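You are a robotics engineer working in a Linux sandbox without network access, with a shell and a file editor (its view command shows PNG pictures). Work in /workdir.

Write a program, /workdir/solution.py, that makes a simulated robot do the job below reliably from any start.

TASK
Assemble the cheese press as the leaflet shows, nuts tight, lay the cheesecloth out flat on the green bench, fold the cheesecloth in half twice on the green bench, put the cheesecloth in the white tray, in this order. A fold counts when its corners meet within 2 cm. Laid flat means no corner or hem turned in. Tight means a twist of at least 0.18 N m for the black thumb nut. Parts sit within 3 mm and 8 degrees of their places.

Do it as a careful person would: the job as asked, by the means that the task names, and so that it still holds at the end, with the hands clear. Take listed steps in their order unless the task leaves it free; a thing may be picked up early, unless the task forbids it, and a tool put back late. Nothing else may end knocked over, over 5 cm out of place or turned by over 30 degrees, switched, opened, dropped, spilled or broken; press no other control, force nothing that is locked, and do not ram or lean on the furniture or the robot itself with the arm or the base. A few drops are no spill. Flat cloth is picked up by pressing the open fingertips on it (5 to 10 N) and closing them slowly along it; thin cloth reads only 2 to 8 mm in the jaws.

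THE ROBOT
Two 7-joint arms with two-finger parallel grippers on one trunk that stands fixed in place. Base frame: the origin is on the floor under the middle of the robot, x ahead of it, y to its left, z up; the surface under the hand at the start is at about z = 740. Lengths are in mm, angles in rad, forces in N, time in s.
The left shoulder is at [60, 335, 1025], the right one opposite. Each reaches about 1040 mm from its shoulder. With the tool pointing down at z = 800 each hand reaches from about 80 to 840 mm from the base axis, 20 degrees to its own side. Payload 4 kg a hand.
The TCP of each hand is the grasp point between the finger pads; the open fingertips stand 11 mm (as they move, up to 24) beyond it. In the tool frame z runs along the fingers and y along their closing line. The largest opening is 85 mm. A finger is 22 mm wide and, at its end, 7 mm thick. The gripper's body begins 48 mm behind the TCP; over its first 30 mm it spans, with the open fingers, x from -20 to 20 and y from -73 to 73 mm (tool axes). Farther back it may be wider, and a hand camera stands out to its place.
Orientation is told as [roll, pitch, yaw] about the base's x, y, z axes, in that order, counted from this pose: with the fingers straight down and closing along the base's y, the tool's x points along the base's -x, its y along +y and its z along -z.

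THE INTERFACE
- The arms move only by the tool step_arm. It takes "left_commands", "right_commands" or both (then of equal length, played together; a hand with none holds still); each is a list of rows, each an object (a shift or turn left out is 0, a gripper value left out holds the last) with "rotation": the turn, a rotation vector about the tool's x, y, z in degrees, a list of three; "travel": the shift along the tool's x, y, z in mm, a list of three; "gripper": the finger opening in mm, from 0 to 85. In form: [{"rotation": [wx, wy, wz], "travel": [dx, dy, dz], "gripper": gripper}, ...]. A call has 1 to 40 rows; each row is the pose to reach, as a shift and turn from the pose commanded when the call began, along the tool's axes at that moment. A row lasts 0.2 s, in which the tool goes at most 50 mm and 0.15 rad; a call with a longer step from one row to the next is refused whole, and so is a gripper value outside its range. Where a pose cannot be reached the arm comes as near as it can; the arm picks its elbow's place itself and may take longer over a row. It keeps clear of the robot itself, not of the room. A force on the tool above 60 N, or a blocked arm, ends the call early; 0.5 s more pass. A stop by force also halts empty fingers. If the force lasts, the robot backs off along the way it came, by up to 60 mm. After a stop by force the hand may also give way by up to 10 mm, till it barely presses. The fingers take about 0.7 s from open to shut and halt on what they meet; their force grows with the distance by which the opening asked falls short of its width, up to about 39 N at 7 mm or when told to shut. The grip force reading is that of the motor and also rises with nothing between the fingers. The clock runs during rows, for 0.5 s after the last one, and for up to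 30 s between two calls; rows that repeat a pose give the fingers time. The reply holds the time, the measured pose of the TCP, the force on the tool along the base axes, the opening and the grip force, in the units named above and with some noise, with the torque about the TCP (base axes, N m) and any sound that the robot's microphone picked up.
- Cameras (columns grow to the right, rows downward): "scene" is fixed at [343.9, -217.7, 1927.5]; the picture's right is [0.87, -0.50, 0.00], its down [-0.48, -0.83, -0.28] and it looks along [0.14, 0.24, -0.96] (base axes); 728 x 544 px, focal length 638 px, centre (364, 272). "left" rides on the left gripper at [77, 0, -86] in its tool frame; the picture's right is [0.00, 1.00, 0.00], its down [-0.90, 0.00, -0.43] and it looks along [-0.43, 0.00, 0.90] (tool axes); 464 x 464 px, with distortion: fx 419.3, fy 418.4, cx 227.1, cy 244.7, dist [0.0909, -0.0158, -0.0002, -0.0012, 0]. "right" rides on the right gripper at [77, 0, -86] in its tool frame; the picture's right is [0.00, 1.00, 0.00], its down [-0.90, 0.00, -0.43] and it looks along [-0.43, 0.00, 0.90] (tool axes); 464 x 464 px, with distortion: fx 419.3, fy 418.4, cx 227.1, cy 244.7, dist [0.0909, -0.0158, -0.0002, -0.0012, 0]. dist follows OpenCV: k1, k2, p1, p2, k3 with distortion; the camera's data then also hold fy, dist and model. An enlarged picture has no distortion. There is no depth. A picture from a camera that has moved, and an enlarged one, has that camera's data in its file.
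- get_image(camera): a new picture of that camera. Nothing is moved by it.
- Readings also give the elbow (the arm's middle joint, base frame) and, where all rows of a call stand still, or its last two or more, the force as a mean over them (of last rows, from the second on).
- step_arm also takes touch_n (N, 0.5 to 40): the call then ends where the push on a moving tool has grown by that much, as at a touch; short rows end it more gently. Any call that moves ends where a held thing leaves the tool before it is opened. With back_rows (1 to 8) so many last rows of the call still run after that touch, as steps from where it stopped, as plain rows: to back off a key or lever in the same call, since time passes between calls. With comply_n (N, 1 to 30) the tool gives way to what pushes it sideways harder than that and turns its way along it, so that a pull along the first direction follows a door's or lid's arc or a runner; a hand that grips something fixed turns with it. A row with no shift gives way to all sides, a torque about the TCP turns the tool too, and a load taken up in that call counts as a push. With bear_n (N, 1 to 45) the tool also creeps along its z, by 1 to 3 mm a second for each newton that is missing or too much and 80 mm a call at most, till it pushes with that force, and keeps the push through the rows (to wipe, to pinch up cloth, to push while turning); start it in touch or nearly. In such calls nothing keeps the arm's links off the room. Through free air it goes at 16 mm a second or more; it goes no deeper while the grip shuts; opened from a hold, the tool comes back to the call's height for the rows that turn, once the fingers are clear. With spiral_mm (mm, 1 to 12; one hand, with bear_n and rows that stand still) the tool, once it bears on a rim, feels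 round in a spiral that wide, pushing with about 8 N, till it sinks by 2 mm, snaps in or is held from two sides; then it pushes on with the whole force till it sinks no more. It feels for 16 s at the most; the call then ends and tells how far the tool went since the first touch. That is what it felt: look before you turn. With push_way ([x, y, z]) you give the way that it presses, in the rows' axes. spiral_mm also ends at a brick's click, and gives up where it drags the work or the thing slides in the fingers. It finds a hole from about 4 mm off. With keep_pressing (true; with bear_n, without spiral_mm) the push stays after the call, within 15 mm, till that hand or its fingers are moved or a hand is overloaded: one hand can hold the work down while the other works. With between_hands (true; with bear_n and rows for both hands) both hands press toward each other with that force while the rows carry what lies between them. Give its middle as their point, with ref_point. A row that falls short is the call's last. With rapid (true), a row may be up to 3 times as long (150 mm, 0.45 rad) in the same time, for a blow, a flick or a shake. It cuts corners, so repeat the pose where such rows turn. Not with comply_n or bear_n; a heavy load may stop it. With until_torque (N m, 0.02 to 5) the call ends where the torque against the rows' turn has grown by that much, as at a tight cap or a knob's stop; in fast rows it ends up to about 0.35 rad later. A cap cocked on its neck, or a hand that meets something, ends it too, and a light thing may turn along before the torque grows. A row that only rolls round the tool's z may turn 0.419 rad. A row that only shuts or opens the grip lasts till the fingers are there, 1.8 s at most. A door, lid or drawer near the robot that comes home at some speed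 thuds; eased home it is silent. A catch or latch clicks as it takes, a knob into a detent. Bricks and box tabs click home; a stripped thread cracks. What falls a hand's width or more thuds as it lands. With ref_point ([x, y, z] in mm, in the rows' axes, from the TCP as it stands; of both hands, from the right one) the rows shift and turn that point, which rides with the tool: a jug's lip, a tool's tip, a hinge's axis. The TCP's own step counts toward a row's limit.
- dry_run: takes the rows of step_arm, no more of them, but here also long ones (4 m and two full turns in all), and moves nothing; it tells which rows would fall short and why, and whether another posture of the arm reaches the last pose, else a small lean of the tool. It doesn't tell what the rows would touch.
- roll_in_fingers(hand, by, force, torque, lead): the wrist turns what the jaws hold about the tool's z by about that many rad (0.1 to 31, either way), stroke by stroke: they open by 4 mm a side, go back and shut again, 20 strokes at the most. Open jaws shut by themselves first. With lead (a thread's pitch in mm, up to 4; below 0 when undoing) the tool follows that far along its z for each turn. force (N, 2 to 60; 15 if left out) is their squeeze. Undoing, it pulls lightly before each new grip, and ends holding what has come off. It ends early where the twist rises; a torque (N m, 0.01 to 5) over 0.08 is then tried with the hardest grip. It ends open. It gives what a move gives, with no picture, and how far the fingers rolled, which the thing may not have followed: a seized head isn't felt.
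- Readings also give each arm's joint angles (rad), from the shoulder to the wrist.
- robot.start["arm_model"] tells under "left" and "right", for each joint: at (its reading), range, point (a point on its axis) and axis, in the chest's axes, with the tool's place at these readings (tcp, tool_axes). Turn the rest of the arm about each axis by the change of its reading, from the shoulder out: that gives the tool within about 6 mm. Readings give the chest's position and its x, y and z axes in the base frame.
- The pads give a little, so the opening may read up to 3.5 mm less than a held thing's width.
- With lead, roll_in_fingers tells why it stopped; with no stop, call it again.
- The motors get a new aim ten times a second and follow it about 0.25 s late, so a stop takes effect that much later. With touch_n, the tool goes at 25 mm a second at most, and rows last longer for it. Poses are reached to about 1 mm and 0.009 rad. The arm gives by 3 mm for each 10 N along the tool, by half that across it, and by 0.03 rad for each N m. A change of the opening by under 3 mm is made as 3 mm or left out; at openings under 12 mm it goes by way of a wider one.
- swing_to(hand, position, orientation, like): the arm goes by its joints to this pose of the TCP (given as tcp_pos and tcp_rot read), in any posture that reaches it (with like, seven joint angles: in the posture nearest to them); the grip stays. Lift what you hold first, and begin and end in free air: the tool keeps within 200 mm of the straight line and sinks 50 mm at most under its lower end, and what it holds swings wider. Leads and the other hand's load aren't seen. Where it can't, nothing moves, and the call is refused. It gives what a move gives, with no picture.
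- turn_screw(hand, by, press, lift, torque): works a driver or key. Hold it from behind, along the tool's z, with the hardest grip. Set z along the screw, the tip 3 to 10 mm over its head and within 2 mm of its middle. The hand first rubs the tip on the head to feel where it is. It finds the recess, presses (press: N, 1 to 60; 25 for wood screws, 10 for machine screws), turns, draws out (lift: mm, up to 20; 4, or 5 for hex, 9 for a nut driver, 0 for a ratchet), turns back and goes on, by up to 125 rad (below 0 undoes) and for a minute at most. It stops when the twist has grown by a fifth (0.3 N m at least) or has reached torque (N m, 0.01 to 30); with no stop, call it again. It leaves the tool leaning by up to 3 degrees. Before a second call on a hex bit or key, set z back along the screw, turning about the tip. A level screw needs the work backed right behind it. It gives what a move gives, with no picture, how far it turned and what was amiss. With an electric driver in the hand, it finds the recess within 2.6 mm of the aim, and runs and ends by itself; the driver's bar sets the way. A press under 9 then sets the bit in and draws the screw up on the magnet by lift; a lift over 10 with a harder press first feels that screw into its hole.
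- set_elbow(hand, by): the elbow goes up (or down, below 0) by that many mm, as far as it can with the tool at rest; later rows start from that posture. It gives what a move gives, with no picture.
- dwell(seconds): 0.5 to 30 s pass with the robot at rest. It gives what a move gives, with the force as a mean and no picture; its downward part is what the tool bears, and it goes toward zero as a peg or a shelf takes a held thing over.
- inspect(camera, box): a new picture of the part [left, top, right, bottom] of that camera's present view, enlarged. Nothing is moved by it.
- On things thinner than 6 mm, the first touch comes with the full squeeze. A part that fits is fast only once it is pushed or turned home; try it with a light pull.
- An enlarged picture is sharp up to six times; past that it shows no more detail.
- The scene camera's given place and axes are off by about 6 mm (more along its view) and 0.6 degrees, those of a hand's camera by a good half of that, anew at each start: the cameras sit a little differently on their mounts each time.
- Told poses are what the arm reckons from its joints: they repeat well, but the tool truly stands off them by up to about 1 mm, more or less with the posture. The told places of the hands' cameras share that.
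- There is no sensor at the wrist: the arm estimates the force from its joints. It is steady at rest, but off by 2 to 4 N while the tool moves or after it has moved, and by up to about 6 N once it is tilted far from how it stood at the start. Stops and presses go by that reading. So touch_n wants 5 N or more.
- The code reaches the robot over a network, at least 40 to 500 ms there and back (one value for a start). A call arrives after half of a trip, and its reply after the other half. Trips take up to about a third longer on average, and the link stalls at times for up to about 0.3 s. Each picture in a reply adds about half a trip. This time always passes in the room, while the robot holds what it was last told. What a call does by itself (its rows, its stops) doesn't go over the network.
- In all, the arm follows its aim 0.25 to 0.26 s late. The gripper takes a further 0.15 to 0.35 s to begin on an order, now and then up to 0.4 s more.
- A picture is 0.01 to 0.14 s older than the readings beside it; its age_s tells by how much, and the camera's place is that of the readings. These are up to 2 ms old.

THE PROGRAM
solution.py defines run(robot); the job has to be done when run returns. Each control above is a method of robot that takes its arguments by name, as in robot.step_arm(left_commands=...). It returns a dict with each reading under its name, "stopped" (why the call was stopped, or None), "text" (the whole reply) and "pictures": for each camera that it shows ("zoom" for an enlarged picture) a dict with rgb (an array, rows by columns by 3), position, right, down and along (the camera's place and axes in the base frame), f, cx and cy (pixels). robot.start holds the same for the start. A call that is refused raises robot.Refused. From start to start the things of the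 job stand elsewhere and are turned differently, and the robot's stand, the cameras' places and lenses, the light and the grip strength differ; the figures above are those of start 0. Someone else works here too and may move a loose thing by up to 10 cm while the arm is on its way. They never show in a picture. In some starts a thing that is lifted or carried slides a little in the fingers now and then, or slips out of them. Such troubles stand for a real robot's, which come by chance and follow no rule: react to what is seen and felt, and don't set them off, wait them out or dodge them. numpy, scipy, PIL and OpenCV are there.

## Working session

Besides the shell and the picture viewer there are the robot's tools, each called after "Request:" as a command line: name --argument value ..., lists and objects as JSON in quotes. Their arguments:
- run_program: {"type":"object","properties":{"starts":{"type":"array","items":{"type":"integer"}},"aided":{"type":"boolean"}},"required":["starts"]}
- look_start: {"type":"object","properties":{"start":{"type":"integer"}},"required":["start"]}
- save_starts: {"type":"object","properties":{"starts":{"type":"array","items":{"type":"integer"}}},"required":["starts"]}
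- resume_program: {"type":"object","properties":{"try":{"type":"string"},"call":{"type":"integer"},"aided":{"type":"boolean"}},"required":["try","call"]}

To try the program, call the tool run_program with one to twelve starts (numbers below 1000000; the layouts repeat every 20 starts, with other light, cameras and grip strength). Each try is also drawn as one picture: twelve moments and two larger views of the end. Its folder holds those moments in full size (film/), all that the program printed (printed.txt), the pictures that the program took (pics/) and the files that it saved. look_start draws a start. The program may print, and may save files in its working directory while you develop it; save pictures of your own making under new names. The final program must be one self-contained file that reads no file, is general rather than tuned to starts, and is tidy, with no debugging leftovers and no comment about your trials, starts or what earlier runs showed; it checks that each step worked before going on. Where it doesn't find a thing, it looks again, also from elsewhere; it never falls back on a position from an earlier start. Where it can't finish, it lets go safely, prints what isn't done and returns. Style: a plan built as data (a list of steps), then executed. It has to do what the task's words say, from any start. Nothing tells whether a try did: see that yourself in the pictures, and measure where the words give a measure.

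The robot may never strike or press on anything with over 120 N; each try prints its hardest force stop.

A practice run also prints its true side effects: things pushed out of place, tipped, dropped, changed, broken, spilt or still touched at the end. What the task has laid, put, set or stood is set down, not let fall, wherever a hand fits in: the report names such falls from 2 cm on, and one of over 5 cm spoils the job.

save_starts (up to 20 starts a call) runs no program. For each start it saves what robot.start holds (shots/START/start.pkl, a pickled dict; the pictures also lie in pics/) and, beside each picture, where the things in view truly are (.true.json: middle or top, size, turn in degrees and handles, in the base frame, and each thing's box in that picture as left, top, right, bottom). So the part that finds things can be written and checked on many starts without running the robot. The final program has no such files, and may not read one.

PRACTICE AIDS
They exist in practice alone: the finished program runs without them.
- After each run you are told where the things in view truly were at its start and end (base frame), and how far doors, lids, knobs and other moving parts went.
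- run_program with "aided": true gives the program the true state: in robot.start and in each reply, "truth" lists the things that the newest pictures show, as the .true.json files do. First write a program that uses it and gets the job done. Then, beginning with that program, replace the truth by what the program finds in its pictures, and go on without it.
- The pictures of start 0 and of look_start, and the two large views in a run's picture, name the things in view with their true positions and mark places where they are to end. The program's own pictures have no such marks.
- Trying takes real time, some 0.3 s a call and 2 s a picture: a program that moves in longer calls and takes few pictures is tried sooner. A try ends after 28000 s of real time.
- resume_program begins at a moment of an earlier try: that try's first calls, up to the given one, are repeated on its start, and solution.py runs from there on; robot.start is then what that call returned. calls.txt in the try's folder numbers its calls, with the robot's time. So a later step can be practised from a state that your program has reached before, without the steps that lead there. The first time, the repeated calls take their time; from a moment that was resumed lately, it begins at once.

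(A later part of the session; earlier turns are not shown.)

```bash
cd /workdir; cat dev/20_vision.py dev/25_models.py dev/30_parts.py dev/35_job.py
```

```text
# ---------------------------------------------------------------- pictures

MOUNT_DOUBT = vec(3.0, 3.0, 4.0, 0.007, 0.007, 0.007)


class View:
    """A picture with its camera, whose axes are right, down and along. Blockers are shapes in the way."""

    def __init__(self, picture, mount=np.zeros(6), blockers=()):
        self.rgb = np.asarray(picture["rgb"])[..., :3]
        self.smooth = cv2.GaussianBlur(self.rgb.astype(np.float32), (0, 0), 0.7)
        self.blockers = list(blockers)
        axes = np.column_stack([picture["right"], picture["down"], picture["along"]])
        self.told = Frame(vec(*picture["position"]), Rotation.from_matrix(axes).as_matrix())
        self.focal = vec(picture["f"], picture.get("fy", picture["f"]))
        self.centre = vec(picture["cx"], picture["cy"])
        self.dist = np.resize(np.asarray(picture.get("dist", np.zeros(5)), float), 5)
        self.size = vec(self.rgb.shape[1], self.rgb.shape[0])
        self.camera = self.told
        self.remount(mount)

    def remount(self, mount):
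        """Sets how far the camera sits off its told place: a shift and a turn, in its own axes."""
        self.camera = self.told @ Frame(mount[:3], turned(mount[3:]))

    def distorted(self, xy):
        k1, k2, p1, p2, k3 = self.dist
        x, y = xy[..., 0], xy[..., 1]
        r2 = np.minimum(x * x + y * y, 2.0)
        gain = 1 + r2 * (k1 + r2 * (k2 + r2 * k3))
        return np.stack([x * gain + 2 * p1 * x * y + p2 * (r2 + 2 * x * x),
                         y * gain + p1 * (r2 + 2 * y * y) + 2 * p2 * x * y], -1)

    def pixels(self, points):
        local = self.camera.local(points)
        return self.distorted(local[..., :2] / np.maximum(local[..., 2:], 1.0)) * self.focal + self.centre

    def rays(self, pixels):
        seen = (np.asarray(pixels, float) - self.centre) / self.focal
        xy = seen.copy()
        for _ in range(5):
            xy += seen - self.distorted(xy)
        return np.concatenate([xy, np.ones_like(xy[..., :1])], -1) @ self.camera.R.T

    def on_level(self, pixels, z):
        rays = self.rays(pixels)
        return self.camera.p + rays * (z - self.camera.p[2]) / rays[..., 2:]

    def shows(self, pixels, margin=2):
        return np.all((pixels >= margin) & (pixels <= self.size - 1 - margin), axis=-1)

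    def tints(self, blur=1.0):
        """Redness, blueness and brightness as logarithms, so that a colour cast is a plain offset."""
        red, green, blue = cv2.split(np.log(cv2.GaussianBlur(self.rgb.astype(np.float32), (0, 0), blur) + 4))
        return cv2.merge([red - green, blue - green, green])

    def bench_tints(self, blur=1.0):
        """The tints less those of the bench, which is the least red of what the picture shows."""
        tints = self.tints(blur)
        return tints - np.median(tints[tints[..., 0] < np.percentile(tints[..., 0], 15)], axis=0)


def sample(image, pixels):
    """The image's values at these pixels, which may be an array of any shape."""
    flat = np.asarray(pixels, np.float32).reshape(-1, 2)
    padded = np.resize(flat, (-(-len(flat) // 256), 256, 2))
    values = cv2.remap(image, padded, None, cv2.INTER_LINEAR, borderMode=cv2.BORDER_REPLICATE)
    return values.reshape(-1, *image.shape[2:])[:len(flat)].reshape(*np.shape(pixels)[:-1], *image.shape[2:])


def cleaned(mask, size=3):
    disc = cv2.getStructuringElement(cv2.MORPH_ELLIPSE, (size, size))
    return cv2.morphologyEx(cv2.morphologyEx(mask.astype(np.uint8), cv2.MORPH_OPEN, disc), cv2.MORPH_CLOSE, disc)


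def contours_of(mask):
    found = cv2.findContours(mask.astype(np.uint8), cv2.RETR_EXTERNAL, cv2.CHAIN_APPROX_NONE)[0]
    return [c[:, 0].astype(float) for c in sorted(found, key=cv2.contourArea, reverse=True)]


def bench_area(tints, margin):
    """A mask of the bench with all that lies on it, widened by margin pixels."""
    green = cleaned((tints[..., 0] < 0.09) & (np.abs(tints[..., 1]) < 0.08), 5)
    outlines = [c for c in contours_of(green) if len(c) > 40]
    if not outlines:
        return np.ones_like(green)
    hull = cv2.convexHull(np.concatenate(outlines).astype(np.int32))
    area = cv2.fillConvexPoly(np.zeros_like(green), hull, 1)
    return cv2.polylines(area, [hull], True, 1, max(1, int(2 * margin)))


# ---------------------------------------------------------------- shapes, and fitting them to pictures

@dataclass
class Round:
    """An upright cylinder in a thing's own frame."""
    radius: float
    bottom: float
    top: float
    x: float = 0.0

    def holds(self, points, margin):
        inside = np.hypot(points[..., 0] - self.x, points[..., 1]) < self.radius + margin
        return inside & (points[..., 2] > self.bottom - margin) & (points[..., 2] < self.top + margin)

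    def edges(self, eye, spacing):
        """Points on the two rims and on the outline as seen from eye, with the edges' directions."""
        angles = np.linspace(0, 2 * PI, max(14, int(2 * PI * self.radius / spacing)), endpoint=False)
        out = np.column_stack([np.cos(angles), np.sin(angles), 0 * angles])
        lines = [(vec(self.x, 0, z) + out * self.radius, np.cross(UP, out)) for z in (self.bottom, self.top)]
        toward = at_height(eye, 0) - vec(self.x, 0, 0)
        if norm(toward) > self.radius:
            for sign in (-1, 1):
                foot = along(heading(toward) + sign * math.acos(self.radius / norm(toward))) * self.radius
                lines.append(segment(foot + vec(self.x, 0, self.bottom), foot + vec(self.x, 0, self.top), spacing))
        return lines


@dataclass
class Block:
    """A box between two corners in a thing's own frame."""
    low: tuple
    high: tuple

    def holds(self, points, margin):
        return np.all((points > vec(*self.low) - margin) & (points < vec(*self.high) + margin), axis=-1)

    def edges(self, eye, spacing):
        corners = [vec(x, y, z) for x in (self.low[0], self.high[0]) for y in (self.low[1], self.high[1])
                   for z in (self.low[2], self.high[2])]
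        return [segment(corners[i], corners[i | bit], spacing) for i in range(8) for bit in (1, 2, 4) if not i & bit]


def segment(a, b, spacing):
    count = max(1, int(norm(b - a) / spacing))
    return a + np.outer((np.arange(count) + 0.5) / count, b - a), np.tile(unit(b - a), (count, 1))


@dataclass
class Shape:
    """Solids less holes. Its chief edges lie at the height face; spacing is that of the points on its edges."""
    solids: list
    holes: list = field(default_factory=list)
    face: float = 0.0
    spacing: float = 4.0

    def hides(self, points, eye):
        rays = eye - points
        rays /= np.linalg.norm(rays, axis=1, keepdims=True)
        way = points[:, None] + rays[:, None] * np.r_[1:10:1.5, 10:70:3, 70:150:6][:, None]
        inside = np.any([solid.holds(way, -0.15) for solid in self.solids], axis=0)
        for hole in self.holes:
            inside &= ~hole.holds(way, 0.15)
        return inside.any(axis=1)

    def edges(self, eye):
        lines = [line for body in self.solids + self.holes for line in body.edges(eye, self.spacing)]
        points, directions = (np.concatenate(part) for part in zip(*lines))
        seen = ~self.hides(points, eye)
        return points[seen], directions[seen]


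def fingertip(gap):
    """How far the fingertips stand beyond the TCP at this opening."""
    return float(np.interp(gap, [0, 20, 40, 60, 85], [24.3, 23.8, 22.2, 18.8, 11.0]))


def fingers(gap):
    """The fingers and their knuckles in the tool's frame, a little too large."""
    inner, tip = gap / 2 - 1, fingertip(gap) + 1
    spans = [(12, inner, inner + 13, -40, tip), (16, inner + 2, inner + 22, -50, tip - 30), (21, inner, 80, -70, tip - 45)]
    return Shape([Block((-x, min(s * a, s * b), low), (x, max(s * a, s * b), high))
                  for x, a, b, low, high in spans for s in (-1, 1)])


def visible_edges(view, shape, frame):
    """The edge points that the picture should show: in the thing's frame, as pixels, and the pixels' normals."""
    points, directions = shape.edges(frame.local(view.camera.p))
    pixels = view.pixels(frame.place(points))
    keep = view.shows(pixels, 3)
    for other, place in view.blockers:
        keep[keep] = ~other.hides(place.local(frame.place(points[keep])), place.local(view.camera.p))
    ahead = view.pixels(frame.place(points + directions * 0.5)) - pixels
    length = np.linalg.norm(ahead, axis=1)
    keep &= length > 0.35 * np.median(length)
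    return points[keep], pixels[keep], ahead[keep][:, ::-1] * vec(-1, 1) / length[keep, None]


def nearest_edges(view, pixels, normals, reach):
    """How far along each normal the picture has an edge, and how clear that is, from 0 to 1."""
    steps = np.arange(-reach - 1, reach + 1.01, 0.5)
    line = pixels[:, None] + normals[:, None] * steps[:, None]
    colours = sum(sample(view.smooth, line + (normals[:, ::-1] * vec(-s, s))[:, None]) for s in (-1.2, 0, 1.2)) / 3
    slope = np.linalg.norm(colours[:, 2:] - colours[:, :-2], axis=-1)
    contrast = slope / (np.linalg.norm(colours[:, 1:-1], axis=-1) + 35)
    before, here, after = slope[:, :-2], slope[:, 1:-1], slope[:, 2:]
    clear = ((here >= before) & (here > after)) * contrast[:, 1:-1] ** 2 / (contrast[:, 1:-1] ** 2 + 0.025 ** 2)
    offsets = steps[2:-2] + 0.25 * (after - before) / np.maximum(2 * here - before - after, 1e-6)
    best = np.arange(len(pixels)), np.argmax(clear * np.exp(-(steps[2:-2] / reach) ** 2), axis=1)
    return np.clip(offsets[best], -reach, reach), clear[best]


def agreement(views, shape, frame):
    """The share of the shape's visible edges that the pictures bear out."""
    marks = []
    for view in views:
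        _, pixels, normals = visible_edges(view, shape, frame)
        if len(pixels):
            offsets, clear = nearest_edges(view, pixels, normals, 2)
            marks.extend(clear * np.exp(-(offsets / 1.3) ** 2))
    return float(np.sum(marks)) / max(len(marks), 25)


def fit(views, shape, start, doubt, reaches=(6, 4, 3, 2, 2), mount=None):
    """Moves the shape from start till its edges lie on the pictures' edges.

    doubt is how far start may be off, as a shift and a turn. If a mount is given, it is refined in place.
    """
    scale = np.r_[doubt, [] if mount is None else MOUNT_DOUBT]
    state = np.r_[np.zeros(6), [] if mount is None else mount] / scale

    def placed(values):
        if mount is not None:
            mount[:] = (values * scale)[6:]
            for view in views:
                view.remount(mount)
        return start.nudged(values * scale)

    def misses(values):
        frame = placed(values)
        return np.concatenate([np.sum((view.pixels(frame.place(points)) - goals) * normals, axis=1)
                               for view, points, goals, normals, _ in matches])

    for reach in reaches:
        matches = []
        for view in views:
            points, pixels, normals = visible_edges(view, shape, placed(state))
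            if len(points):
                offsets, clear = nearest_edges(view, pixels, normals, reach)
                matches.append((view, points, pixels + normals * offsets[:, None], normals, clear))
        if not matches:
            break
        clear = np.concatenate([match[-1] for match in matches])
        miss = misses(state)
        slopes = np.column_stack([(misses(state + step) - miss) / 0.01 for step in np.eye(len(state)) * 0.01])
        change = np.zeros(len(state))
        for width in (reach, reach / 2, reach / 3, reach / 3):
            weighted = slopes.T * clear / (1 + ((miss + slopes @ change) / width) ** 2) / reach
            change = -np.linalg.solve(weighted @ slopes + np.eye(len(state)), weighted @ miss + state)
        state = state + change
    return placed(state)


@dataclass
class Kind:
    """A kind of rigid thing: about where its origin rests, how far it spreads and how much it may lie tilted.

    period is the turn after which it looks the same (0 if it is round); tint is its colour at the points patch.
    """
    name: str
    shape: Shape
    rest: float
    spread: float
    patch: np.ndarray
    tint: tuple
    tilt: float = 0.0
    period: float = 0.0

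    def yaws(self, middle, half_range):
        return middle + np.arange(-half_range, half_range + 1e-6, 4 / self.spread) if self.period else [0.0]

    def tilts(self):
        if self.period:
            return [vec(roll, 0, 0) for roll in np.unique(self.tilt * np.linspace(-1, 1, 7))]
        return [np.zeros(3)] + [along(way * PI / 4) * tilt for way in range(8) for tilt in np.arange(self.tilt, 0.1, -0.33)]

    def doubt(self, level=False):
        loose = self.tilt > 0 and not level
        tilt = 0.25 if loose else 0.002
        return vec(6, 6, 5 if loose else 0.3, tilt, tilt, 0.08 if self.period else 0.001)


class Scan:
    """A picture laid flat on the level of a thing's chief edges, for trying the thing at many places."""

    def __init__(self, view, kind, centre, reach, step, likeness=None):
        self.view, self.kind, self.step = view, kind, step
        self.centre = centre + UP * kind.shape.face
        self.reach, self.margin = int(reach / step), int((kind.spread + 25) / step)
        ticks = np.arange(-self.reach - self.margin, self.reach + self.margin + 1) * step
        pixels = view.pixels(self.centre + np.stack(np.meshgrid(ticks, ticks, 0.0, indexing="ij"), -1)[:, :, 0])
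        blur = max(0.3, 0.4 * step * view.focal[0] / norm(view.camera.p - self.centre))
        flat = np.log(sample(cv2.GaussianBlur(view.smooth, (0, 0), blur), pixels) + 20)
        across, down = (cv2.Sobel(flat, cv2.CV_32F, a, 1 - a, scale=1 / 8) for a in (0, 1))
        slopes = [np.linalg.norm(across * math.cos(a) + down * math.sin(a), axis=-1) for a in np.arange(12) * PI / 12]
        weight = view.shows(pixels) / (np.hypot(slopes[0], slopes[6]) + 0.04)
        self.edges = [cv2.GaussianBlur(np.maximum(slopes[i] - slopes[i - 6], 0) * weight, (0, 0), 0.6) for i in range(12)]
        self.likeness = None if likeness is None else sample(likeness, pixels)

    def flattened(self, points):
        return (self.view.on_level(self.view.pixels(points), self.centre[2]) - self.centre)[:, :2]

    def mean_over(self, maps, spots):
        side = 2 * self.reach + 1
        cells = np.clip(np.rint(spots / self.step).astype(int) + self.margin, 0, 2 * self.margin)
        return sum(image[i:i + side, j:j + side] for image, (i, j) in zip(maps, cells)) / len(cells)

    def peaks(self, turn, count):
        """The best places for the thing in this posture, as (score, frame)."""
        shape = self.kind.shape
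        frame = Frame(self.centre - turn @ UP * shape.face, turn)
        points, directions = shape.edges(frame.local(self.view.camera.p))
        chief = np.abs(points[:, 2] - shape.face) < 25
        spots = self.flattened(frame.place(points[chief]))
        ahead = self.flattened(frame.place(points[chief] + directions[chief])) - spots
        ways = np.rint(np.arctan2(ahead[:, 1], ahead[:, 0]) * 12 / PI + 6).astype(int) % 12
        scores = self.mean_over([self.edges[way] for way in ways], spots)
        if self.likeness is not None:
            patch = self.flattened(frame.place(self.kind.patch))
            scores = scores * self.mean_over([self.likeness] * len(patch), patch)
        cells = np.argwhere(scores == ndimage.maximum_filter(scores, 7))
        cells = cells[np.argsort(-scores[tuple(cells.T)])[:count]]
        return [(scores[tuple(cell)], Frame(frame.p + vec(*(cell - self.reach) * self.step, 0), turn)) for cell in cells]


def distinct(rated, apart):
    """The frames of (rating, frame) pairs, the best first, without those too near a better one."""
    kept = []
    for _, frame in sorted(rated, key=lambda item: -item[0]):
        if all(norm(frame.p - other.p) > apart for other in kept):
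            kept.append(frame)
    return kept


def find_from_afar(view, kind, centre, reach):
    """Places on the bench where the scene camera may show such a thing, the likeliest first."""
    tints = view.bench_tints()
    off_colour = np.hypot((tints[..., 0] - kind.tint[0]) / 0.14, (tints[..., 1] - kind.tint[1]) / 0.1)
    overhang = 0.5 * (kind.rest + kind.shape.face - BENCH) * view.focal[0] / norm(view.camera.p - centre)
    likeness = ((0.2 + np.exp(-0.5 * off_colour ** 2)) * bench_area(tints, overhang)).astype(np.float32)
    scan = Scan(view, kind, at_height(centre, kind.rest), reach, 2.5, likeness)
    rated = []
    for rough in distinct([peak for yaw in kind.yaws(0, kind.period / 2) for peak in scan.peaks(about_z(yaw), 8)], 10)[:12]:
        frame = fit([view], kind.shape, rough, kind.doubt(level=True), (3, 2, 2))
        colour = float(np.mean(sample(likeness, view.pixels(frame.place(kind.patch)))))
        rated.append((agreement([view], kind.shape, frame) * min(1.0, colour + 0.1), frame))
    return distinct([item for item in rated if item[0] > 0.35], 25)


def find_nearby(view, kind, guess, reach):
    """The best placement of a thing within reach of guess in a hand's picture, and how well it agrees."""
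    scan = Scan(view, kind, guess.p, reach, 1.0 if kind.spread < 50 else 1.5)
    peaks = [peak for yaw in kind.yaws(guess.yaw, 0.13) for tilt in kind.tilts()
             for peak in scan.peaks(about_z(yaw) @ turned(tilt), 1)]
    frames = [fit([view], kind.shape, rough, kind.doubt(), (7, 5, 4, 3, 2, 2))
              for _, rough in sorted(peaks, key=lambda peak: -peak[0])[:12]]
    rated = [(frame, agreement([view], kind.shape, frame)) for frame in frames]
    return max(rated, key=lambda item: item[1] - 0.4 * min(item[0].tilt, 0.1))


# ---------------------------------------------------------------- the things of the job

def ring(radius, z):
    return np.array([along(i * PI / 6) * radius + UP * z for i in range(12)])


ROD_X = 72.0
ROD_TOP = 140.0
RODS = [body for x in (-ROD_X, ROD_X) for body in (Round(3.9, 24.2, ROD_TOP, x), Round(6.9, 24.1, 24.2, x))]
BAR_HOLES = [Round(4.85, 0.2, 17.9, x) for x in (-ROD_X, ROD_X)]

BASE = Kind("base", Shape([Block((-99.6, -59.5, 3.2), (99.6, 59.5, 22.7)), Round(38.1, 22.7, 26.8), *RODS], face=22.7),
            rest=BENCH, spread=118, patch=ring(50, 23), tint=(0.39, -0.16), period=PI)
HOOP = Kind("hoop", Shape([Round(43.1, 0.8, 51.6)], [Round(38.9, 0.8, 51.6)], face=51.6),
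            rest=BENCH + 9, spread=45, patch=ring(41, 52), tint=(0.14, 0.18), tilt=0.2)
FOLLOWER = Kind("follower", Shape([Round(37.5, 0.2, 13.2), Round(15.9, 13.2, 70.0)], face=13.2, spacing=3.0),
                rest=BENCH + 9, spread=45, patch=ring(27, 13), tint=(0.42, -0.18), tilt=0.2)
BAR = Kind("bar", Shape([Block((-92.1, -15.1, 0.2), (92.1, 15.1, 17.9))], BAR_HOLES, face=17.9),
           rest=BENCH + 13, spread=95, patch=segment(vec(-60, 0, 18), vec(60, 0, 18), 10)[0], tint=(0.47, 0.03),
           tilt=0.65, period=PI)
NUT = Kind("nut", Shape([Round(15.9, 5.6, 16.4)], [Round(4.05, 5.6, 16.4)], face=16.4, spacing=2.5),
           rest=BENCH + 7, spread=18, patch=ring(10, 16), tint=(0.23, 0.14), tilt=0.7)
TRAY = Kind("tray", Shape([Block((-120, -120, 0), (120, 120, 30))], [Block((-117, -117, 4), (117, 117, 30))], face=30, spacing=8.0),
            rest=BENCH, spread=170, patch=ring(118, 30), tint=(0.17, 0.11), period=PI / 2)


# ---------------------------------------------------------------- what the robot knows

GRID = 5.0
GROUND = np.stack(np.meshgrid(np.arange(200, 900, GRID), np.arange(-400, 600, GRID), BENCH, indexing="ij"), -1)[:, :, 0]


class Job:
    """The arms, the cameras and what has been found so far."""

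    def __init__(self, robot):
        self.arms = Arms(robot)
        self.scene = View(self.arms.call("get_image", camera="scene")["pictures"]["scene"])
        self.mounts = {camera: np.zeros(6) for camera in ("scene", *HANDS)}
        self.landmarks = []
        self.overview = None
        self.base = None
        self.fitted = []
        self.loose_nuts = []
        self.carried = None
        self.wound = {-ROD_X: 0.0, ROD_X: 0.0}

    def look(self, hand):
        picture = self.arms.call("get_image", camera=hand)["pictures"][hand]
        return View(picture, self.mounts[hand], [(fingers(self.arms.gap(hand)), self.arms.tool(hand))])

    def zoom(self, centre, half_x, half_y):
        """An enlarged scene picture of this part of the bench."""
        corners = [at_height(centre, BENCH + 20) + vec(a * half_x, b * half_y, 0) for a in (-1, 1) for b in (-1, 1)]
        pixels = self.scene.pixels(np.array(corners))
        box = np.clip([*pixels.min(0), *pixels.max(0)], 0, [*self.scene.size] * 2)
        reply = self.arms.call("inspect", camera="scene", box=[int(value) for value in box])
        return View(reply["pictures"]["zoom"], self.mounts["scene"])

    def survey(self):
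        """Parks the arms and takes a picture of the whole bench."""
        self.arms.park()
        self.overview = View(self.arms.call("get_image", camera="scene")["pictures"]["scene"], self.mounts["scene"])
        return self.overview

    def add_landmark(self, seen, true):
        """Corrects the scene camera by a point that it showed at seen and a hand's camera at true."""
        self.scene.remount(self.mounts["scene"])
        self.landmarks.append((self.scene.pixels(seen), true))
        pixels, points = (np.array(part) for part in zip(*self.landmarks))

        def misses(mount):
            self.scene.remount(mount)
            return np.r_[np.arcsinh((self.scene.pixels(points) - pixels).ravel() / 0.7), mount / (2 * MOUNT_DOUBT)]

        self.mounts["scene"] = least_squares(misses, np.zeros(6), x_scale=MOUNT_DOUBT).x
        self.scene.remount(self.mounts["scene"])

    def room(self, also_free=None):
        """For each place of GROUND, how far it is from all but bare bench; below zero where it is covered."""
        pixels = self.overview.pixels(GROUND)
        tints = sample(self.overview.bench_tints(2.0), pixels)
        bare = (tints[..., 0] < 0.17) & (np.abs(tints[..., 1] + 0.02) < 0.1)
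        if also_free is not None:
            bare |= sample(also_free, pixels) > 0
        bare = np.pad(cleaned(bare & self.overview.shows(pixels)), 1)
        return GRID * (ndimage.distance_transform_edt(bare) - ndimage.distance_transform_edt(1 - bare))[1:-1, 1:-1]

    def free_spot(self, footprint):
        """A level frame on bare bench in the left hand's easy reach, with room for these (x, radius) discs."""
        room = self.room()
        distance = np.linalg.norm((GROUND - shoulder("left"))[..., :2], axis=-1)
        awkward = 0.5 * np.maximum(np.abs(distance - 470) - 170, 0) + 0.01 * distance
        for rod in rods_of(self.base):
            awkward += np.maximum(125 - np.linalg.norm(GROUND - rod, axis=-1), 0)
        choices = []
        for yaw in np.arange(12) * PI / 12:
            spare = np.min([ndimage.shift(room, -along(yaw)[:2] * x / GRID, order=0) - radius for x, radius in footprint], axis=0)
            rating = np.minimum(spare, 20) - awkward
            choices.append((rating.max(), GROUND.reshape(-1, 3)[rating.argmax()], yaw))
        _, place, yaw = max(choices, key=lambda choice: choice[0])
        return Frame(place, about_z(yaw))
```

```bash
cd /workdir; cat dev/40_press.py
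```

```text
# ---------------------------------------------------------------- the press: finding things

@dataclass(eq=False)
class Part:
    """A part of the press and how it is handled. Heights are counted from its underside.

    The fingers close on width, aside from its axis, with their tips at the height tips. In the base's frame
    it meets its guide at the height mouth and ends at the height seat. It may hang askew in the hand by slack.
    """
    kind: Kind
    width: float
    aside: float
    tips: float
    mouth: float
    seat: float
    slack: float
    footprint: tuple

    @property
    def opening(self):
        return self.width + 20


HOOP_PART = Part(HOOP, width=4.3, aside=41, tips=29, mouth=29, seat=23, slack=0.06, footprint=((0, 55),))
FOLLOWER_PART = Part(FOLLOWER, width=32, aside=0, tips=45, mouth=75, seat=29, slack=0.06, footprint=((0, 50),))
BAR_PART = Part(BAR, width=30, aside=0, tips=2, mouth=ROD_TOP, seat=99, slack=0.11,
                footprint=((-80, 25), (-45, 25), (0, 42), (45, 25), (80, 25)))
NUT_PART = Part(NUT, width=32, aside=0, tips=5, mouth=ROD_TOP, seat=124, slack=0.12, footprint=((0, 42),))
NUT_RUN = 36.0
NUT_PITCH = 1.25
NUT_TORQUE = 0.35
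PRESS_AREA = vec(520, 200, BENCH), 420


def over(point, height, yaw=None):
    """The left hand's pose above a point."""
    yaw = easy_yaw("left", point) if yaw is None else yaw
    return within_reach("left", Pose(at_height(point, height), yaw))


def look_from(job, pose, **options):
    job.arms.travel("left", pose, **options)
    return job.look("left")


def with_press(job, view):
    """Tells the view which parts already stand on the base."""
    view.blockers += [(part.kind.shape, job.base @ Frame(vec(x, 0, part.seat))) for part, x in job.fitted]
    return view


def sight_base(job, view, slack=1.0):
    """Corrects the base's place by this picture. Returns whether it shows the base there."""
    frame = fit([view], BASE.shape, job.base, vec(slack, slack, 0.1, 1e-4, 1e-4, slack / 120), (4 + 3 * slack, 5, 4, 3, 2, 2))
    choices = [(frame, agreement([view], BASE.shape, frame) + 0.05)]
    if choices[0][1] < 0.55:
        choices.append(find_nearby(view, BASE, job.base, 25))
    frame, rating = max(choices, key=lambda choice: choice[1])
    if rating > 0.5:
        job.base = Frame(at_height(frame.p, BENCH), about_z(frame.yaw))
    return rating > 0.5


def find_base(job):
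    """Finds the base from afar and then from above. The first time, this also calibrates the cameras."""
    for seen in find_from_afar(job.survey(), BASE, *PRESS_AREA)[:2]:
        centre = easy_yaw("left", seen.p)
        view = look_from(job, over(seen.p + along(centre) * -20, 965))
        view.blockers += [(part.kind.shape, seen @ Frame(vec(x, 0, part.seat))) for part, x in job.fitted]
        frame, rating = find_nearby(view, BASE, seen, 45)
        if rating < 0.35:
            continue
        if job.base is None:
            views = [view] + [look_from(job, over(frame.p - along(yaw) * 20, height, yaw), height=945)
                              for yaw, height in ((centre + 2.1, 945), (centre - 2.1, 965))]
            frame = fit(views, BASE.shape, frame, vec(8, 8, 0.3, 1e-3, 1e-3, 0.1), (14, 10, 6, 4, 3, 2, 2), job.mounts["left"])
            if agreement(views, BASE.shape, frame) < 0.55:
                job.mounts["left"][:] = 0
                continue
            job.add_landmark(seen.place(UP * 23), frame.place(UP * 23))
        elif wrap(frame.yaw - job.base.yaw) ** 2 > (PI / 2) ** 2:
            frame = frame @ Frame(np.zeros(3), about_z(PI))
        job.base = frame
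        return
    raise Trouble("the base was not found")


def inspect_press(job, x=0.0):
    """A picture of the press from above the place x, with the base's place checked."""
    for _ in range(2):
        spot = job.base.place(vec(x, 0, 0))
        yaw = nearest_yaw(job.base.yaw + PI / 2, easy_yaw("left", spot), PI)
        view = with_press(job, look_from(job, over(spot + along(yaw) * -15, 960, yaw), height=950))
        if sight_base(job, view, slack=3.0):
            return view
        find_base(job)
    raise Trouble("the base cannot be made out")


def rods_of(base):
    return [base.place(vec(x, 0, 0)) for x in (-ROD_X, ROD_X)]


def bring_in_reach(job):
    """Slides the bare base, held by its round boss, till the left hand can stand upright over both rods."""
    def range_of(base):
        return max(norm((rod - shoulder("left"))[:2]) for rod in rods_of(base))

    if range_of(job.base) < 688:
        return
    arms = job.arms
    away = at_height(job.base.p - shoulder("left"), 0)
    shift = unit(away) * min(0.0, 666 - norm(away))
    for turn in np.linspace(0, wrap(heading(away) + PI / 2 - job.base.yaw, PI), 13):
        if range_of(Frame(job.base.p + shift, about_z(job.base.yaw + turn))) < 676:
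            break
    yaw = nearest_yaw(job.base.yaw + PI / 4, easy_yaw("left", job.base.p) - turn / 2, PI / 2)
    grasp = within_reach("left", Pose(job.base.p + UP * (23 + fingertip(85)), yaw))
    arms.travel("left", within_reach("left", grasp.shifted(UP * 130)), grip=85)
    arms.move("left", grasp.shifted(UP * 15), speed=100)
    arms.lower("left", grasp.p[2] - 3)
    arms.move("left", arms.aim["left"].shifted(UP * (fingertip(76) - fingertip(85) + 0.7)), grip=85)
    arms.grip("left", 0)
    if arms.gap("left") > 70:
        arms.move("left", Pose(arms.aim["left"].p + shift, yaw + turn, grasp.lean), speed=40)
    arms.grip("left", 85)
    arms.move("left", within_reach("left", arms.aim["left"].shifted(UP * 140)), speed=120)
    find_base(job)
    if range_of(job.base) > 692:
        raise Trouble("the base is still out of reach")


def elbow_room(job, pose, opening):
    """The least distance of the hand from the base's rods, and of its fingers from the loose nuts."""
    def flat(points):
        return pose.frame.local(np.array([at_height(point, pose.p[2]) for point in points]).reshape(-1, 3))[:, :2]

    hand = [((77, 0), 34), ((0, 0), 48), ((0, 48), 30), ((0, -48), 30)]
    room = [norm(rod - centre) - radius for rod in flat(rods_of(job.base)) for centre, radius in hand]
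    nuts = [nut for nut in flat([nut.p for nut in job.loose_nuts]) if norm(nut) > 22]
    return min(room + [norm(nut - (0, side * (opening / 2 + 4))) - 24 for nut in nuts for side in (-1, 1)])


def grasp_for(job, part, frame):
    """The pose in which the left hand takes a part that lies at frame."""
    axis, easy, lean = frame.R[:, 2], easy_yaw("left", frame.p), np.zeros(3)
    if part.kind.period:
        choices = [(frame.yaw + turn, shift) for turn in (0, PI) for shift in (0, -30, 30)]
        lean = swing(UP, axis) * 0.4 * (frame.tilt > part.slack)
    elif frame.tilt > part.slack:
        choices = [(heading(axis) + turn, 0) for turn in (0, PI)]
    else:
        choices = [(easy + turn * PI / 6, 0) for turn in range(-4, 5)]
    rated = []
    for yaw, shift in choices:
        pinched = frame.place(vec(shift, 0, part.tips + 6)) + along(yaw + PI / 2) * part.aside
        pose = Pose(pinched + turned(lean) @ UP * (fingertip(part.width) - 6), nearest_yaw(yaw, easy), lean)
        twist = abs(pose.yaw - easy)
        rated.append((min(elbow_room(job, pose, part.opening), 6) - twist - 0.2 * abs(shift) - 100 * (twist > 2.6), pose))
    return within_reach("left", max(rated, key=lambda item: item[0])[1])


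def home_in(job, part, guess):
    """Follows a part with the hand's camera till the hand stands over its grasp. Returns its frame, or None."""
    frame, last = guess, None
    for looks in range(4):
        grasp = grasp_for(job, part, frame)
        if looks and norm((grasp.p - last.p)[:2]) < 8 and abs(grasp.yaw - last.yaw) < 0.25:
            return frame
        if looks == 3:
            return None
        height = grasp.p[2] + 45 + part.kind.spread
        view = look_from(job, over(grasp.p - along(grasp.yaw) * 0.2 * part.kind.spread, height, grasp.yaw),
                         height=height if looks else TRAVEL_Z, grip=85)
        frame, rating = find_nearby(view, part.kind, frame, 30)
        if rating < 0.5:
            return None
        last = grasp


def find_part(job, part):
    """Finds a loose part and leaves the left hand above it."""
    def loose(kind):
        found = find_from_afar(job.overview, kind, *PRESS_AREA)
        taken = [job.scene.pixels(job.base.place(vec(x, 0, other.seat + other.kind.shape.face))) for other, x in job.fitted]
        return [frame for frame in found
                if all(norm(job.scene.pixels(frame.place(UP * kind.shape.face)) - pixel) > 9 for pixel in taken)]

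    job.survey()
    job.loose_nuts = loose(NUT)[:2]
    for seen in loose(part.kind)[:4]:
        frame = home_in(job, part, seen)
        if frame is not None:
            top = UP * part.kind.shape.face
            if frame.tilt < part.slack and norm((frame.p - seen.p)[:2]) < 12:
                job.add_landmark(job.scene.on_level(job.scene.pixels(seen.place(top)), frame.place(top)[2]), frame.place(top))
            return frame
    raise Trouble(f"no loose {part.kind.name} was found")


# ---------------------------------------------------------------- the press: putting parts in place

def take(job, part, frame):
    """Picks the part up, and notes where it sits in the tool's frame."""
    arms = job.arms
    grasp = grasp_for(job, part, frame)
    arms.move("left", grasp.shifted(UP * 45), grasp.shifted(UP * 30), grip=part.opening)
    short = arms.lower("left", grasp.p[2])
    if short > 9:
        raise Trouble(f"something is in the way of the fingers at the {part.kind.name}")
    if short > 1.5:
        arms.move("left", arms.aim["left"].shifted(UP * 2))
    arms.grip("left", 0)
    if not part.width - 3.5 < arms.gap("left") < part.width + 7:
        raise Trouble(f"the fingers missed the {part.kind.name}")
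    job.carried = part, arms.tool("left").inverse() @ frame
    if arms.move("left", arms.aim["left"].shifted(UP * 30), speed=80) or arms.gap("left") < part.width - 3.5:
        raise Trouble(f"the {part.kind.name} slipped")


def let_go(job, part):
    job.arms.grip("left", part.opening)
    job.carried = None
    job.arms.move("left", within_reach("left", job.arms.aim["left"].shifted(UP * 45)), speed=120)


def pose_for(held, target):
    """The left hand's pose that brings the part, held so, to target."""
    return Pose.of(target @ held.inverse(), easy_yaw("left", target.p))


def upright(held):
    """The frame of a round part, turned about its own axis so that its x lies along the tool's."""
    axis = held.R[:, 2]
    ahead = unit(vec(-1, 0, 0) + axis * axis[0])
    return Frame(held.p, np.column_stack([ahead, np.cross(axis, ahead), axis]))


def set_down(job):
    """Stands the carried part on a free spot of the bench. Returns about where it is then."""
    part, held = job.carried
    spot = job.free_spot(part.footprint)
    yaw = nearest_yaw(spot.yaw, easy_yaw("left", spot.p), PI)
    held = upright(held)
    level = pose_for(held, Frame(spot.p, about_z(yaw)))
    pose = Pose(level.p, yaw, level.lean * min(1.0, 0.2 / max(norm(level.lean), 0.2)))
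    pose = within_reach("left", pose.shifted(spot.p - (pose.frame @ held).p))
    job.arms.travel("left", pose.shifted(UP * 22))
    job.arms.lower("left", pose.p[2] - 4, touch=6)
    let_go(job, part)
    return Frame(spot.p, about_z(yaw))


def fetch(job, part, frame=None):
    """Gets the part square into the hand. One that lies tilted or awkwardly is first stood on the bench."""
    for _ in range(3):
        frame = frame or find_part(job, part)
        take(job, part, frame)
        if job.carried[1].tilt < part.slack:
            return
        frame = home_in(job, part, set_down(job))
    raise Trouble(f"the {part.kind.name} does not lie level")


def sight_held(job, view):
    """Measures how the carried part sits in the hand now."""
    part, held = job.carried
    tool = job.arms.tool("left")
    tilt = 0.015 if part is NUT_PART else 0.05
    doubt = vec(2, 2, 1.5, tilt, tilt, 0.02 if part.kind.period else 1e-3)
    frames = [fit([view], part.kind.shape, tool @ Frame(held.p + vec(x, 0, z), held.R), doubt, (12, 9, 6, 4, 3, 2, 2))
              for x, z in ((0, 0), (3, 0), (-3, 0), (0, 4))]
    ratings = [agreement([view], part.kind.shape, frame) - 0.005 * norm(tool.local(frame.p) - held.p) for frame in frames]
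    frame = frames[int(np.argmax(ratings))]
    job.carried = part, upright(tool.inverse() @ frame)
    view.blockers.append((part.kind.shape, frame))
    if max(ratings) < 0.35 or job.carried[1].tilt > 2 * part.slack:
        raise Trouble(f"the {part.kind.name} has shifted in the fingers")


def insert(job, part, x):
    """Lowers the carried part onto its seat at the place x along the base, and lets go."""
    arms = job.arms

    def pose_at(height):
        place = job.base.place(vec(x, 0, height))
        yaw = nearest_yaw(job.base.yaw + (PI / 2 if part is NUT_PART else 0), easy_yaw("left", place), PI)
        return pose_for(upright(job.carried[1]), Frame(place, about_z(yaw)))

    for attempt in range(2):
        view = look_from(job, within_reach("left", pose_at(part.mouth + 25)), height=pose_at(ROD_TOP + 25).p[2])
        sight_held(job, view)
        if sight_base(job, with_press(job, view)):
            break
        if attempt:
            raise Trouble("the base cannot be made out")
        find_base(job)
    arms.settle("left", pose_at(part.mouth + 5))
    floor, speed = pose_at(part.seat).p[2] - 4, 10 if part is NUT_PART else 25
    short = arms.lower("left", floor, speed=speed)
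    if short > 7.5:
        arms.play({"left": [arms.aim["left"]] * 2}, bear_n=10, spiral_mm=3)
        short = arms.lower("left", floor, touch=9, speed=speed)
    if part is NUT_PART:
        sight_held(job, job.look("left"))
        short = (arms.tool("left") @ job.carried[1]).p[2] - (BENCH + part.seat - 4)
    if short > 14:
        arms.move("left", pose_at(part.mouth + 10), speed=60)
        raise Trouble(f"the {part.kind.name} does not go in")
    job.fitted.append((part, x))
    let_go(job, part)


def check_seat(job, part, x):
    """Looks at the part's seat. Returns the part's frame if it lies askew there, and whether it sits right."""
    view = inspect_press(job, x)
    view.blockers.pop(1 + job.fitted.index((part, x)))
    seat, shape = job.base @ Frame(vec(x, 0, part.seat)), part.kind.shape
    doubt = vec(1.5, 1.5, 2, 0.01, 0.01, 0.01 if part.kind.period else 1e-3)
    if part is NUT_PART:
        frames = [fit([view], shape, Frame(seat.p + UP * rise), doubt) for rise in (-7, 0, 7)]
        return None, max(agreement([view], shape, frame) for frame in frames) > 0.5
    level = fit([view], shape, seat, doubt)
    frame, rating = find_nearby(view, part.kind, seat, 25)
    if agreement([view], shape, level) > max(0.45, rating - 0.06):
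        frame = level
    elif rating < 0.57:
        return None, False
    off = seat.local(frame.p)
    return frame, norm(off[:2]) < 2.7 and abs(off[2]) < 3.5 and frame.tilt < 0.06


def install(job, part, x=0.0):
    """Puts a part on the press and checks that it sits there. One left askew on its seat is put in anew."""
    frame = None
    for _ in range(3):
        if (part, x) not in job.fitted:
            fetch(job, part, frame)
            insert(job, part, x)
        frame, seated = check_seat(job, part, x)
        if seated:
            return
        job.fitted.remove((part, x))
    raise Trouble(f"the {part.kind.name} does not sit right")


# ---------------------------------------------------------------- the press: the nuts

def steady_base(job):
    """Holds the base down with the right hand's fingertips, so that it cannot turn with a nut."""
    arms = job.arms
    inspect_press(job)
    corners = [job.base.place(vec(x, y, 23)) for x in (-84, 84) for y in (-46, 46)]
    spot = min(corners, key=lambda corner: norm(corner - shoulder("right")))
    back = unit(at_height(shoulder("right") - spot, 0))
    pose = Pose(spot + back * 15.6 + UP * 21.6, easy_yaw("right", spot), 1.05 * np.cross(UP, back))
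    arms.move("left", within_reach("left", arms.aim["left"].at(1010)))
    arms.travel("right", pose.shifted(back * 70 + UP * 70), grip=0)
    arms.move("right", pose.shifted(UP * 12), pose.shifted(UP * 3), speed=100)
    arms.press_down({"right": [arms.aim["right"]] * 6}, 25, keep_pressing=True)
    if norm(arms.tool("right").p - pose.p) > 9:
        raise Trouble("the right hand did not come to rest on the base")


def release_base(job):
    arms = job.arms
    arms.resync("right")
    lifted = arms.aim["right"].shifted(UP * 12)
    arms.move("right", lifted, lifted.shifted(UP * 20 - 90 * lifted.frame.R[:, 2]), speed=100)


def turn_nut(job, x):
    """Screws a nut some way down its rod. Returns whether it has come tight on the bar."""
    arms = job.arms
    sunk = min(job.wound[x], NUT_RUN) * NUT_PITCH / (2 * PI)
    grasp = job.base.place(vec(x, 0, NUT_PART.seat - sunk + NUT_PART.tips + fingertip(NUT_PART.width)))
    arms.travel("left", Pose(grasp + UP * 35, easy_yaw("left", grasp)), height=940, grip=NUT_PART.opening - 8)
    arms.settle("left", Pose(grasp, easy_yaw("left", grasp)))
    reply = arms.call("roll_in_fingers", hand="left", by=float(np.clip(NUT_RUN - job.wound[x], 5, 15)),
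                      torque=NUT_TORQUE, lead=NUT_PITCH)
    arms.resync("left")
    let_go(job, NUT_PART)
    if "nothing" in (reply["stopped"] or ""):
        raise Trouble("the fingers missed the nut")
    job.wound[x] += reply["fingers rolled"]
    return "torque asked for" in (reply["stopped"] or "") and job.wound[x] > NUT_RUN - 12


def tighten_nuts(job):
    """Screws the two nuts down by turns, so that the bar stays level, till both are tight."""
    steady_base(job)
    tight = [False]
    for x in (-ROD_X, ROD_X) * 8:
        tight.append(turn_nut(job, x))
        if all(tight[-2:]):
            release_base(job)
            if not all(check_seat(job, NUT_PART, x)[1] for x in job.wound):
                raise Trouble("a nut is not on its rod")
            return
    raise Trouble("the nuts do not come tight")
```

```bash
cd /workdir; cat dev/aid.py dev/cl3.py dev/main_d2.py dev/cs3.sh dev/main_p6.py dev/mock.py
```

```text
import pickle
from PIL import Image
np.set_printoptions(precision=1,suppress=True,linewidth=200)
def proj(c,P):
    d=np.asarray(P,float)-c['position']; z=d@c['along']
    return np.stack([c['cx']+c['f']*(d@c['right'])/z,c['cy']+c['f']*(d@c['down'])/z],-1)
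def things(T):
    if isinstance(T,dict): T=T.get('scene',T)
    if isinstance(T,dict): T=T['things']
    return T
def thing(r,n):
    return [t for t in things(r['truth']) if t['name']==n]
_k=[0]
def snap(g,name,c,half=220,z=760):
    sc=g.robot.start['pictures']['scene'] if 'scene' in g.robot.start['pictures'] else SC[0]
    P=np.array([[c[0]+a*half,c[1]+b*half,z] for a in(-1,1) for b in(-1,1)]); u=proj(sc,P)
    box=np.clip([*u.min(0),*u.max(0)],0,[728,544,728,544])
    r=g.call('inspect',camera='scene',box=[int(x) for x in box])
    _k[0]+=1; Image.fromarray(r['pictures']['zoom']['rgb']).save(f's{_k[0]:02d}_{name}.png')
    return r
SC=[None]
def hsnap(g,name,h):
    r=g.call('get_image',camera=h)
    _k[0]+=1; Image.fromarray(r['pictures'][h]['rgb']).save(f's{_k[0]:02d}_{name}.png')
    return r
def state(g,tag,hands=HANDS):
    print(tag,'t',g.reading['time_s'],*[f"{h[0]}: {g.tool(h).p} F{g.force(h)} gap {g.gap(h)} grip {g.reading[h+'_grasp_force']}" for h in hands], g.reading['stopped'] or '')
import os,re
def startno():
    m=re.search(r'start(\d+)',os.getcwd()); return int(m.group(1)) if m else -1
def cloth(r):
    c=thing(r,'cheesecloth')
    if not c: print('no cloth'); return None
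    c=c[0]; print('   cloth',np.array(c['own_corners']).astype(int).tolist(),'top',c['top_z'],'open',c['lies_open']); return np.array(c['own_corners'])
import builtins
_log=open('log.txt','a')
def print(*a,**k):
    builtins.print(*a,file=_log,**k); _log.flush()
_call=Arms.call
def _logged(self,name,**k):
    try: r=_call(self,name,**k)
    except Trouble as e:
        print('  !!',e); raise
    self.ncall=getattr(self,'ncall',0)+1
    if 'left_tcp_pos' in r:
        extra=[l for l in r['text'].split('\n') if not re.match(r'(left_|right_|chest|time_s|(left|right) joints allow)',l)]
        extra=[l.split('; the commanded')[0] for l in extra if 'as much as was asked' not in l and 'amount asked' not in l and not l.startswith('picture')]
        if extra: print(f'  #{self.ncall} {name}:',' | '.join(extra)[:400])
        if any('short' in l for l in extra): print('     q',np.array(r['left_joint angles']).round(2).tolist(),np.array(r['right_joint angles']).round(2).tolist())
    return r
Arms.call=_logged
LAST=[None]
_call2=Arms.call
def _keepreply(self,name,**k):
    r=_call2(self,name,**k)
    if r.get('pictures') and 'truth' in r: LAST[0]=r
    return r
Arms.call=_keepreply
J=[None]
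_init=Job.__init__
def _i(self,robot): _init(self,robot); J[0]=self
Job.__init__=_i
def truecorners():
    c=thing(LAST[0],'cheesecloth') if LAST[0] else None; return np.array(c[0]['own_corners']) if c else np.zeros((4,3))
def spreadof(K): return '%d/%d'%tuple(round(max(norm((a-b)[:n]) for a in K for b in K)) for n in(2,3))
def I(v): return np.rint(v).astype(int).tolist()
def zs(job,tag,cam='right'):
    r=job.arms.call('get_image',camera=cam); _k[0]+=1; Image.fromarray(r['pictures'][cam]['rgb']).save(f's{_k[0]:02d}_{tag}.png')
    pickle.dump((r['pictures'][cam],job.arms.tool(cam).p,job.arms.tool(cam).R,job.arms.gap(cam),job.mounts[cam],truecorners()),open(f's{_k[0]:02d}_{tag}.pkl','wb'))
TAG=['']
_zoom=Job.zoom
def _z(self,*a):
    v=_zoom(self,*a); _k[0]+=1; Image.fromarray(v.rgb).save(f's{_k[0]:02d}_z{TAG[0]}.png')
    pickle.dump((LAST[0] and LAST[0]['pictures'].get('zoom'),self.mounts['scene'],truecorners()),open(f's{_k[0]:02d}_z{TAG[0]}.pkl','wb')); return v
Job.zoom=_z
_ch=check_holding
def check_holding(job,hands=HANDS):
    print(' g',*[job.arms.gap(h) for h in hands])
    if HOLDPICS[0]:
        zs(job,'hold',[*hands][-1]); K=truecorners(); print('  S',spreadof(K),'z',I(K[:,2]-740))
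    _ch(job,hands)
HOLDPICS=[False]
_pinch=pinch
def pinch(job,nips,*a,**k):
    K=truecorners(); out=[]
    for n in nips.values():
        D=Frame(n.moved(a[0]/2).point,about_z(n.out)).local(K); out+=[[I(d[:2]) for d in D if norm(d[:2])<35] or round(min((Frame(n.point,about_z(n.out)).local((K[i]+K[j])/2) for i,j in((0,3),(1,2))),key=norm)[0])]
    print(' b',*out); _pinch(job,nips,*a,**k)
_see=see_cloth
def see_cloth(job,closely=False):
    s=_see(job,closely); K=truecorners()
    if closely: print(' cal',*[I((c-K[np.argmin(np.linalg.norm(K-c,axis=1))])[:2]) for c in s.corners]); zs(job,'near','left'); K=truecorners()
    pass; L=s.frame.local(K); c=thing(LAST[0],'cheesecloth') if LAST[0] else None; t=TAG[0]
    if t=='F0': print('F0',I(s.size),'K',*[I(l) for l in L],'open',c and c[0]['lies_open'])
    if t=='F1': print('F1',I(s.size),'miss',I((K[0]-K[3])@s.frame.R),I((K[1]-K[2])@s.frame.R))
    if t in('F2','T'):
        D=(K-K.mean(0))@s.frame.R; print(t,I(s.size),'SPREAD',spreadof(K),'x',I(D[:,0]),'y',I(D[:,1]),'z',I(K[:,2]-740))
    TAG[0]=''; return s
_sm=smooth_corner
def smooth_corner(job,sheet,hand,nip):
    local = Frame(nip.point, about_z(nip.out)).local(sheet.outline)
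    print(' e',round(float((truecorners()[3]-nip.point)@along(nip.out))),round(local[np.abs(local[:, 1] + 4 * nip.camera) < 9, 0].max(initial=0))); _sm(job,sheet,hand,nip)
def calib(job):
    if not LAST[0]: return
    true=View(job.arms.robot.start['pictures']['scene']); t=(thing(LAST[0],'white tray') or thing(LAST[0],'cloth tray'))
    job.survey(); s=see_tray(job); t=(thing(LAST[0],'white tray') or thing(LAST[0],'cloth tray'))[0]; print('tray err',(s.p-vec(*t.get('centre',t.get('top'))))[:2])
def variant():
    f='/workdir/dev/counter'; v=int(open(f).read()); open(f,'w').write(str(v+1)); return v


def probe(job,tag,sheet):
    if tag!='start': zs(job,tag,'right')
    D=sheet.frame.local(truecorners()); SH[0]=sheet
    print(' ',tag,'x',I(D[:,0]),'y',I(D[:,1]),*(['z',I(D[:,2]+3)] if tag!='start' else ['c',I(sheet.frame.local(sheet.corners[2]))[:2]]))
SH=[None]
_se=sight_end
def sight_end(job,far,near):
    r=_se(job,far,near); D=SH[0].frame.local(truecorners()); zs(job,'sight','right')
    print(' se',I(SH[0].frame.local(r[1]))[:2],'K1',I(D[1])[:2],'K2',I(D[2])[:2]); return r
def pinched(job,nips):
    if len(nips)==2 and PP[0]: zs(job,'pinch','left')
PP=[False]
def run(robot):
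    job=Job(robot); g=job.arms; n=startno(); v=VAR.get(n,({},{},{}))
    print('V',v)
    try:
        if 'mock' not in os.getcwd(): find_base(job)
        lay_flat(job)
        TAG[0]='F0'; PP[0]=True; fold_once(job,**v[0])
        TAG[0]='F1'; fold_again(job,**v[1])
        TAG[0]='F2'; put_in_tray(job,**v[2])
        TAG[0]='T'; see_cloth(job)
    except Trouble as t:
        print('TROUBLE',t); g.move_both({h:[g.aim[h]]*3 for h in HANDS},grip=40); job.survey()
D=dict; W=D(opening=56,ease=24)
VAR={22:({},D(),D()),25:(W,D(wait=5),D()),26:({},D(roll=.8),D(opening=38)),32:(W,D(roll=0,wait=5),D(opening=38)),18:({},D(roll=.8,wait=5),D(opening=26,ease=14)),19:(W,D(),D(opening=26,ease=14)),73:({},D(roll=.4),D())}
#!/bin/bash
for d in $(ls -d /workdir/runs/$1* | sort -V); do echo "## $(basename $d) $(grep -v 'stops so far[^|]*$\|^ *q \|get_image: *$\|inspect: *$' $d/log.txt | cut -c1-${2:-110} | tr '\n' ';' | sed 's/  */ /g; s/, /,/g') $(grep -A12 Traceback $d/printed.txt | tail -4)"; done

traced('turn_nut',lambda r,j,*a: f"{j.arms.joints('left')}"); traced('steady_base',lambda r,j: f"{j.arms.tool('right').p} {j.arms.force('right')}"); traced('bring_in_reach'); traced('recover')
PLAN=[Step("find base",find_base),Step("reach",bring_in_reach),Step("hoop",install,(HOOP_PART,)),Step("follower",install,(FOLLOWER_PART,)),Step("bar",install,(BAR_PART,)),
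 Step("nut 1",install,(NUT_PART,-ROD_X)),Step("nut 2",install,(NUT_PART,ROD_X)),Step("tighten",tighten_nuts)]
def run(robot):
    job=Job(robot)
    for st in PLAN[:-1]:
        print('=====',st.name,job.arms.ncall)
        if not attempt(job,st): print('GAVE UP'); break
    job.survey()
    if 'truth' in job.arms.reading: print(job.arms.reading['truth'])
import pickle,json,glob,sys,os,runpy,copy,numpy as np
from scipy.spatial.transform import Rotation as Rt
FD=np.diag([-1.,1,-1])
class Robot:
    class Refused(Exception): pass
    def __init__(s,n):
        s.start=pickle.load(open(f'/workdir/shots/{n}/start.pkl','rb'))
        T=json.load(open(sorted(glob.glob(f'/workdir/shots/{n}/pics/*scene*.true.json'))[0])); s.start['truth']=T if isinstance(T,list) else T['things']
        s.r={k:v for k,v in s.start.items() if k!='pictures'}; s.r['text']=''; s.r['stopped']=None; s.n=0
    def rep(s,**p): s.n+=1; return {**copy.deepcopy({k:v for k,v in s.r.items() if k!='arm_model'}),'pictures':p}
    def step_arm(s,**k):
        for h in('left','right'):
            R=k.get(h+'_commands')
            if not R: continue
            assert len(R)<=40
            p=np.array(s.r[h+'_tcp_pos']); M=Rt.from_euler('xyz',s.r[h+'_tcp_rot']).as_matrix()@FD; lt=np.zeros(3); lr=Rt.identity()
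            for r in R:
                t=np.array(r['travel']); q=Rt.from_rotvec(np.radians(r['rotation']))
                if np.linalg.norm(t-lt)>50.01 or (q*lr.inv()).magnitude()>.4191 or np.linalg.norm((q*lr.inv()).as_rotvec()[:2])>.1501: print('LONG ROW',h,t-lt,(q*lr.inv()).magnitude())
                lt,lr=t,q
                if 'gripper' in r: assert 0<=r['gripper']<=85; s.r[h+'_finger_gap']=max(3,r['gripper'])
            s.r[h+'_tcp_pos']=(p+M@lt).tolist(); s.r[h+'_tcp_rot']=Rt.from_matrix(M@lr.as_matrix()@FD).as_euler('xyz').tolist(); s.j(h)
        return s.rep()
    def j(s,h):
        sd=1 if h=='left' else -1; p=s.r[h+'_tcp_pos']; y=s.r[h+'_tcp_rot'][2]-np.pi-np.arctan2(p[1]-335*sd,p[0]-60)
        s.r[h+'_joint angles']=[0,.5,0,1.4,0,1.3,-sd*((y+np.pi)%(2*np.pi)-np.pi)]
    def swing_to(s,hand,position,orientation,like=None):
        s.r[hand+'_tcp_pos']=position; s.r[hand+'_tcp_rot']=orientation; s.j(hand); return s.rep()
    def get_image(s,camera): return s.rep(**{camera:s.start['pictures']['scene']})
    def inspect(s,camera,box): return s.rep(zoom=s.start['pictures'][camera])
    def __getattr__(s,n): return lambda **k:s.rep()
for a in sys.argv[1:]:
    d=f'/tmp/mock_start{a}'; os.system(f'rm -rf {d}; mkdir {d}'); os.chdir(d); R=Robot(2)
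    runpy.run_path('/workdir/solution.py')['run'](R)
    L=open('log.txt').read().strip().split('\n') if os.path.exists('log.txt') else ['']
    print(a,'calls',R.n,L[-1][:100])
```

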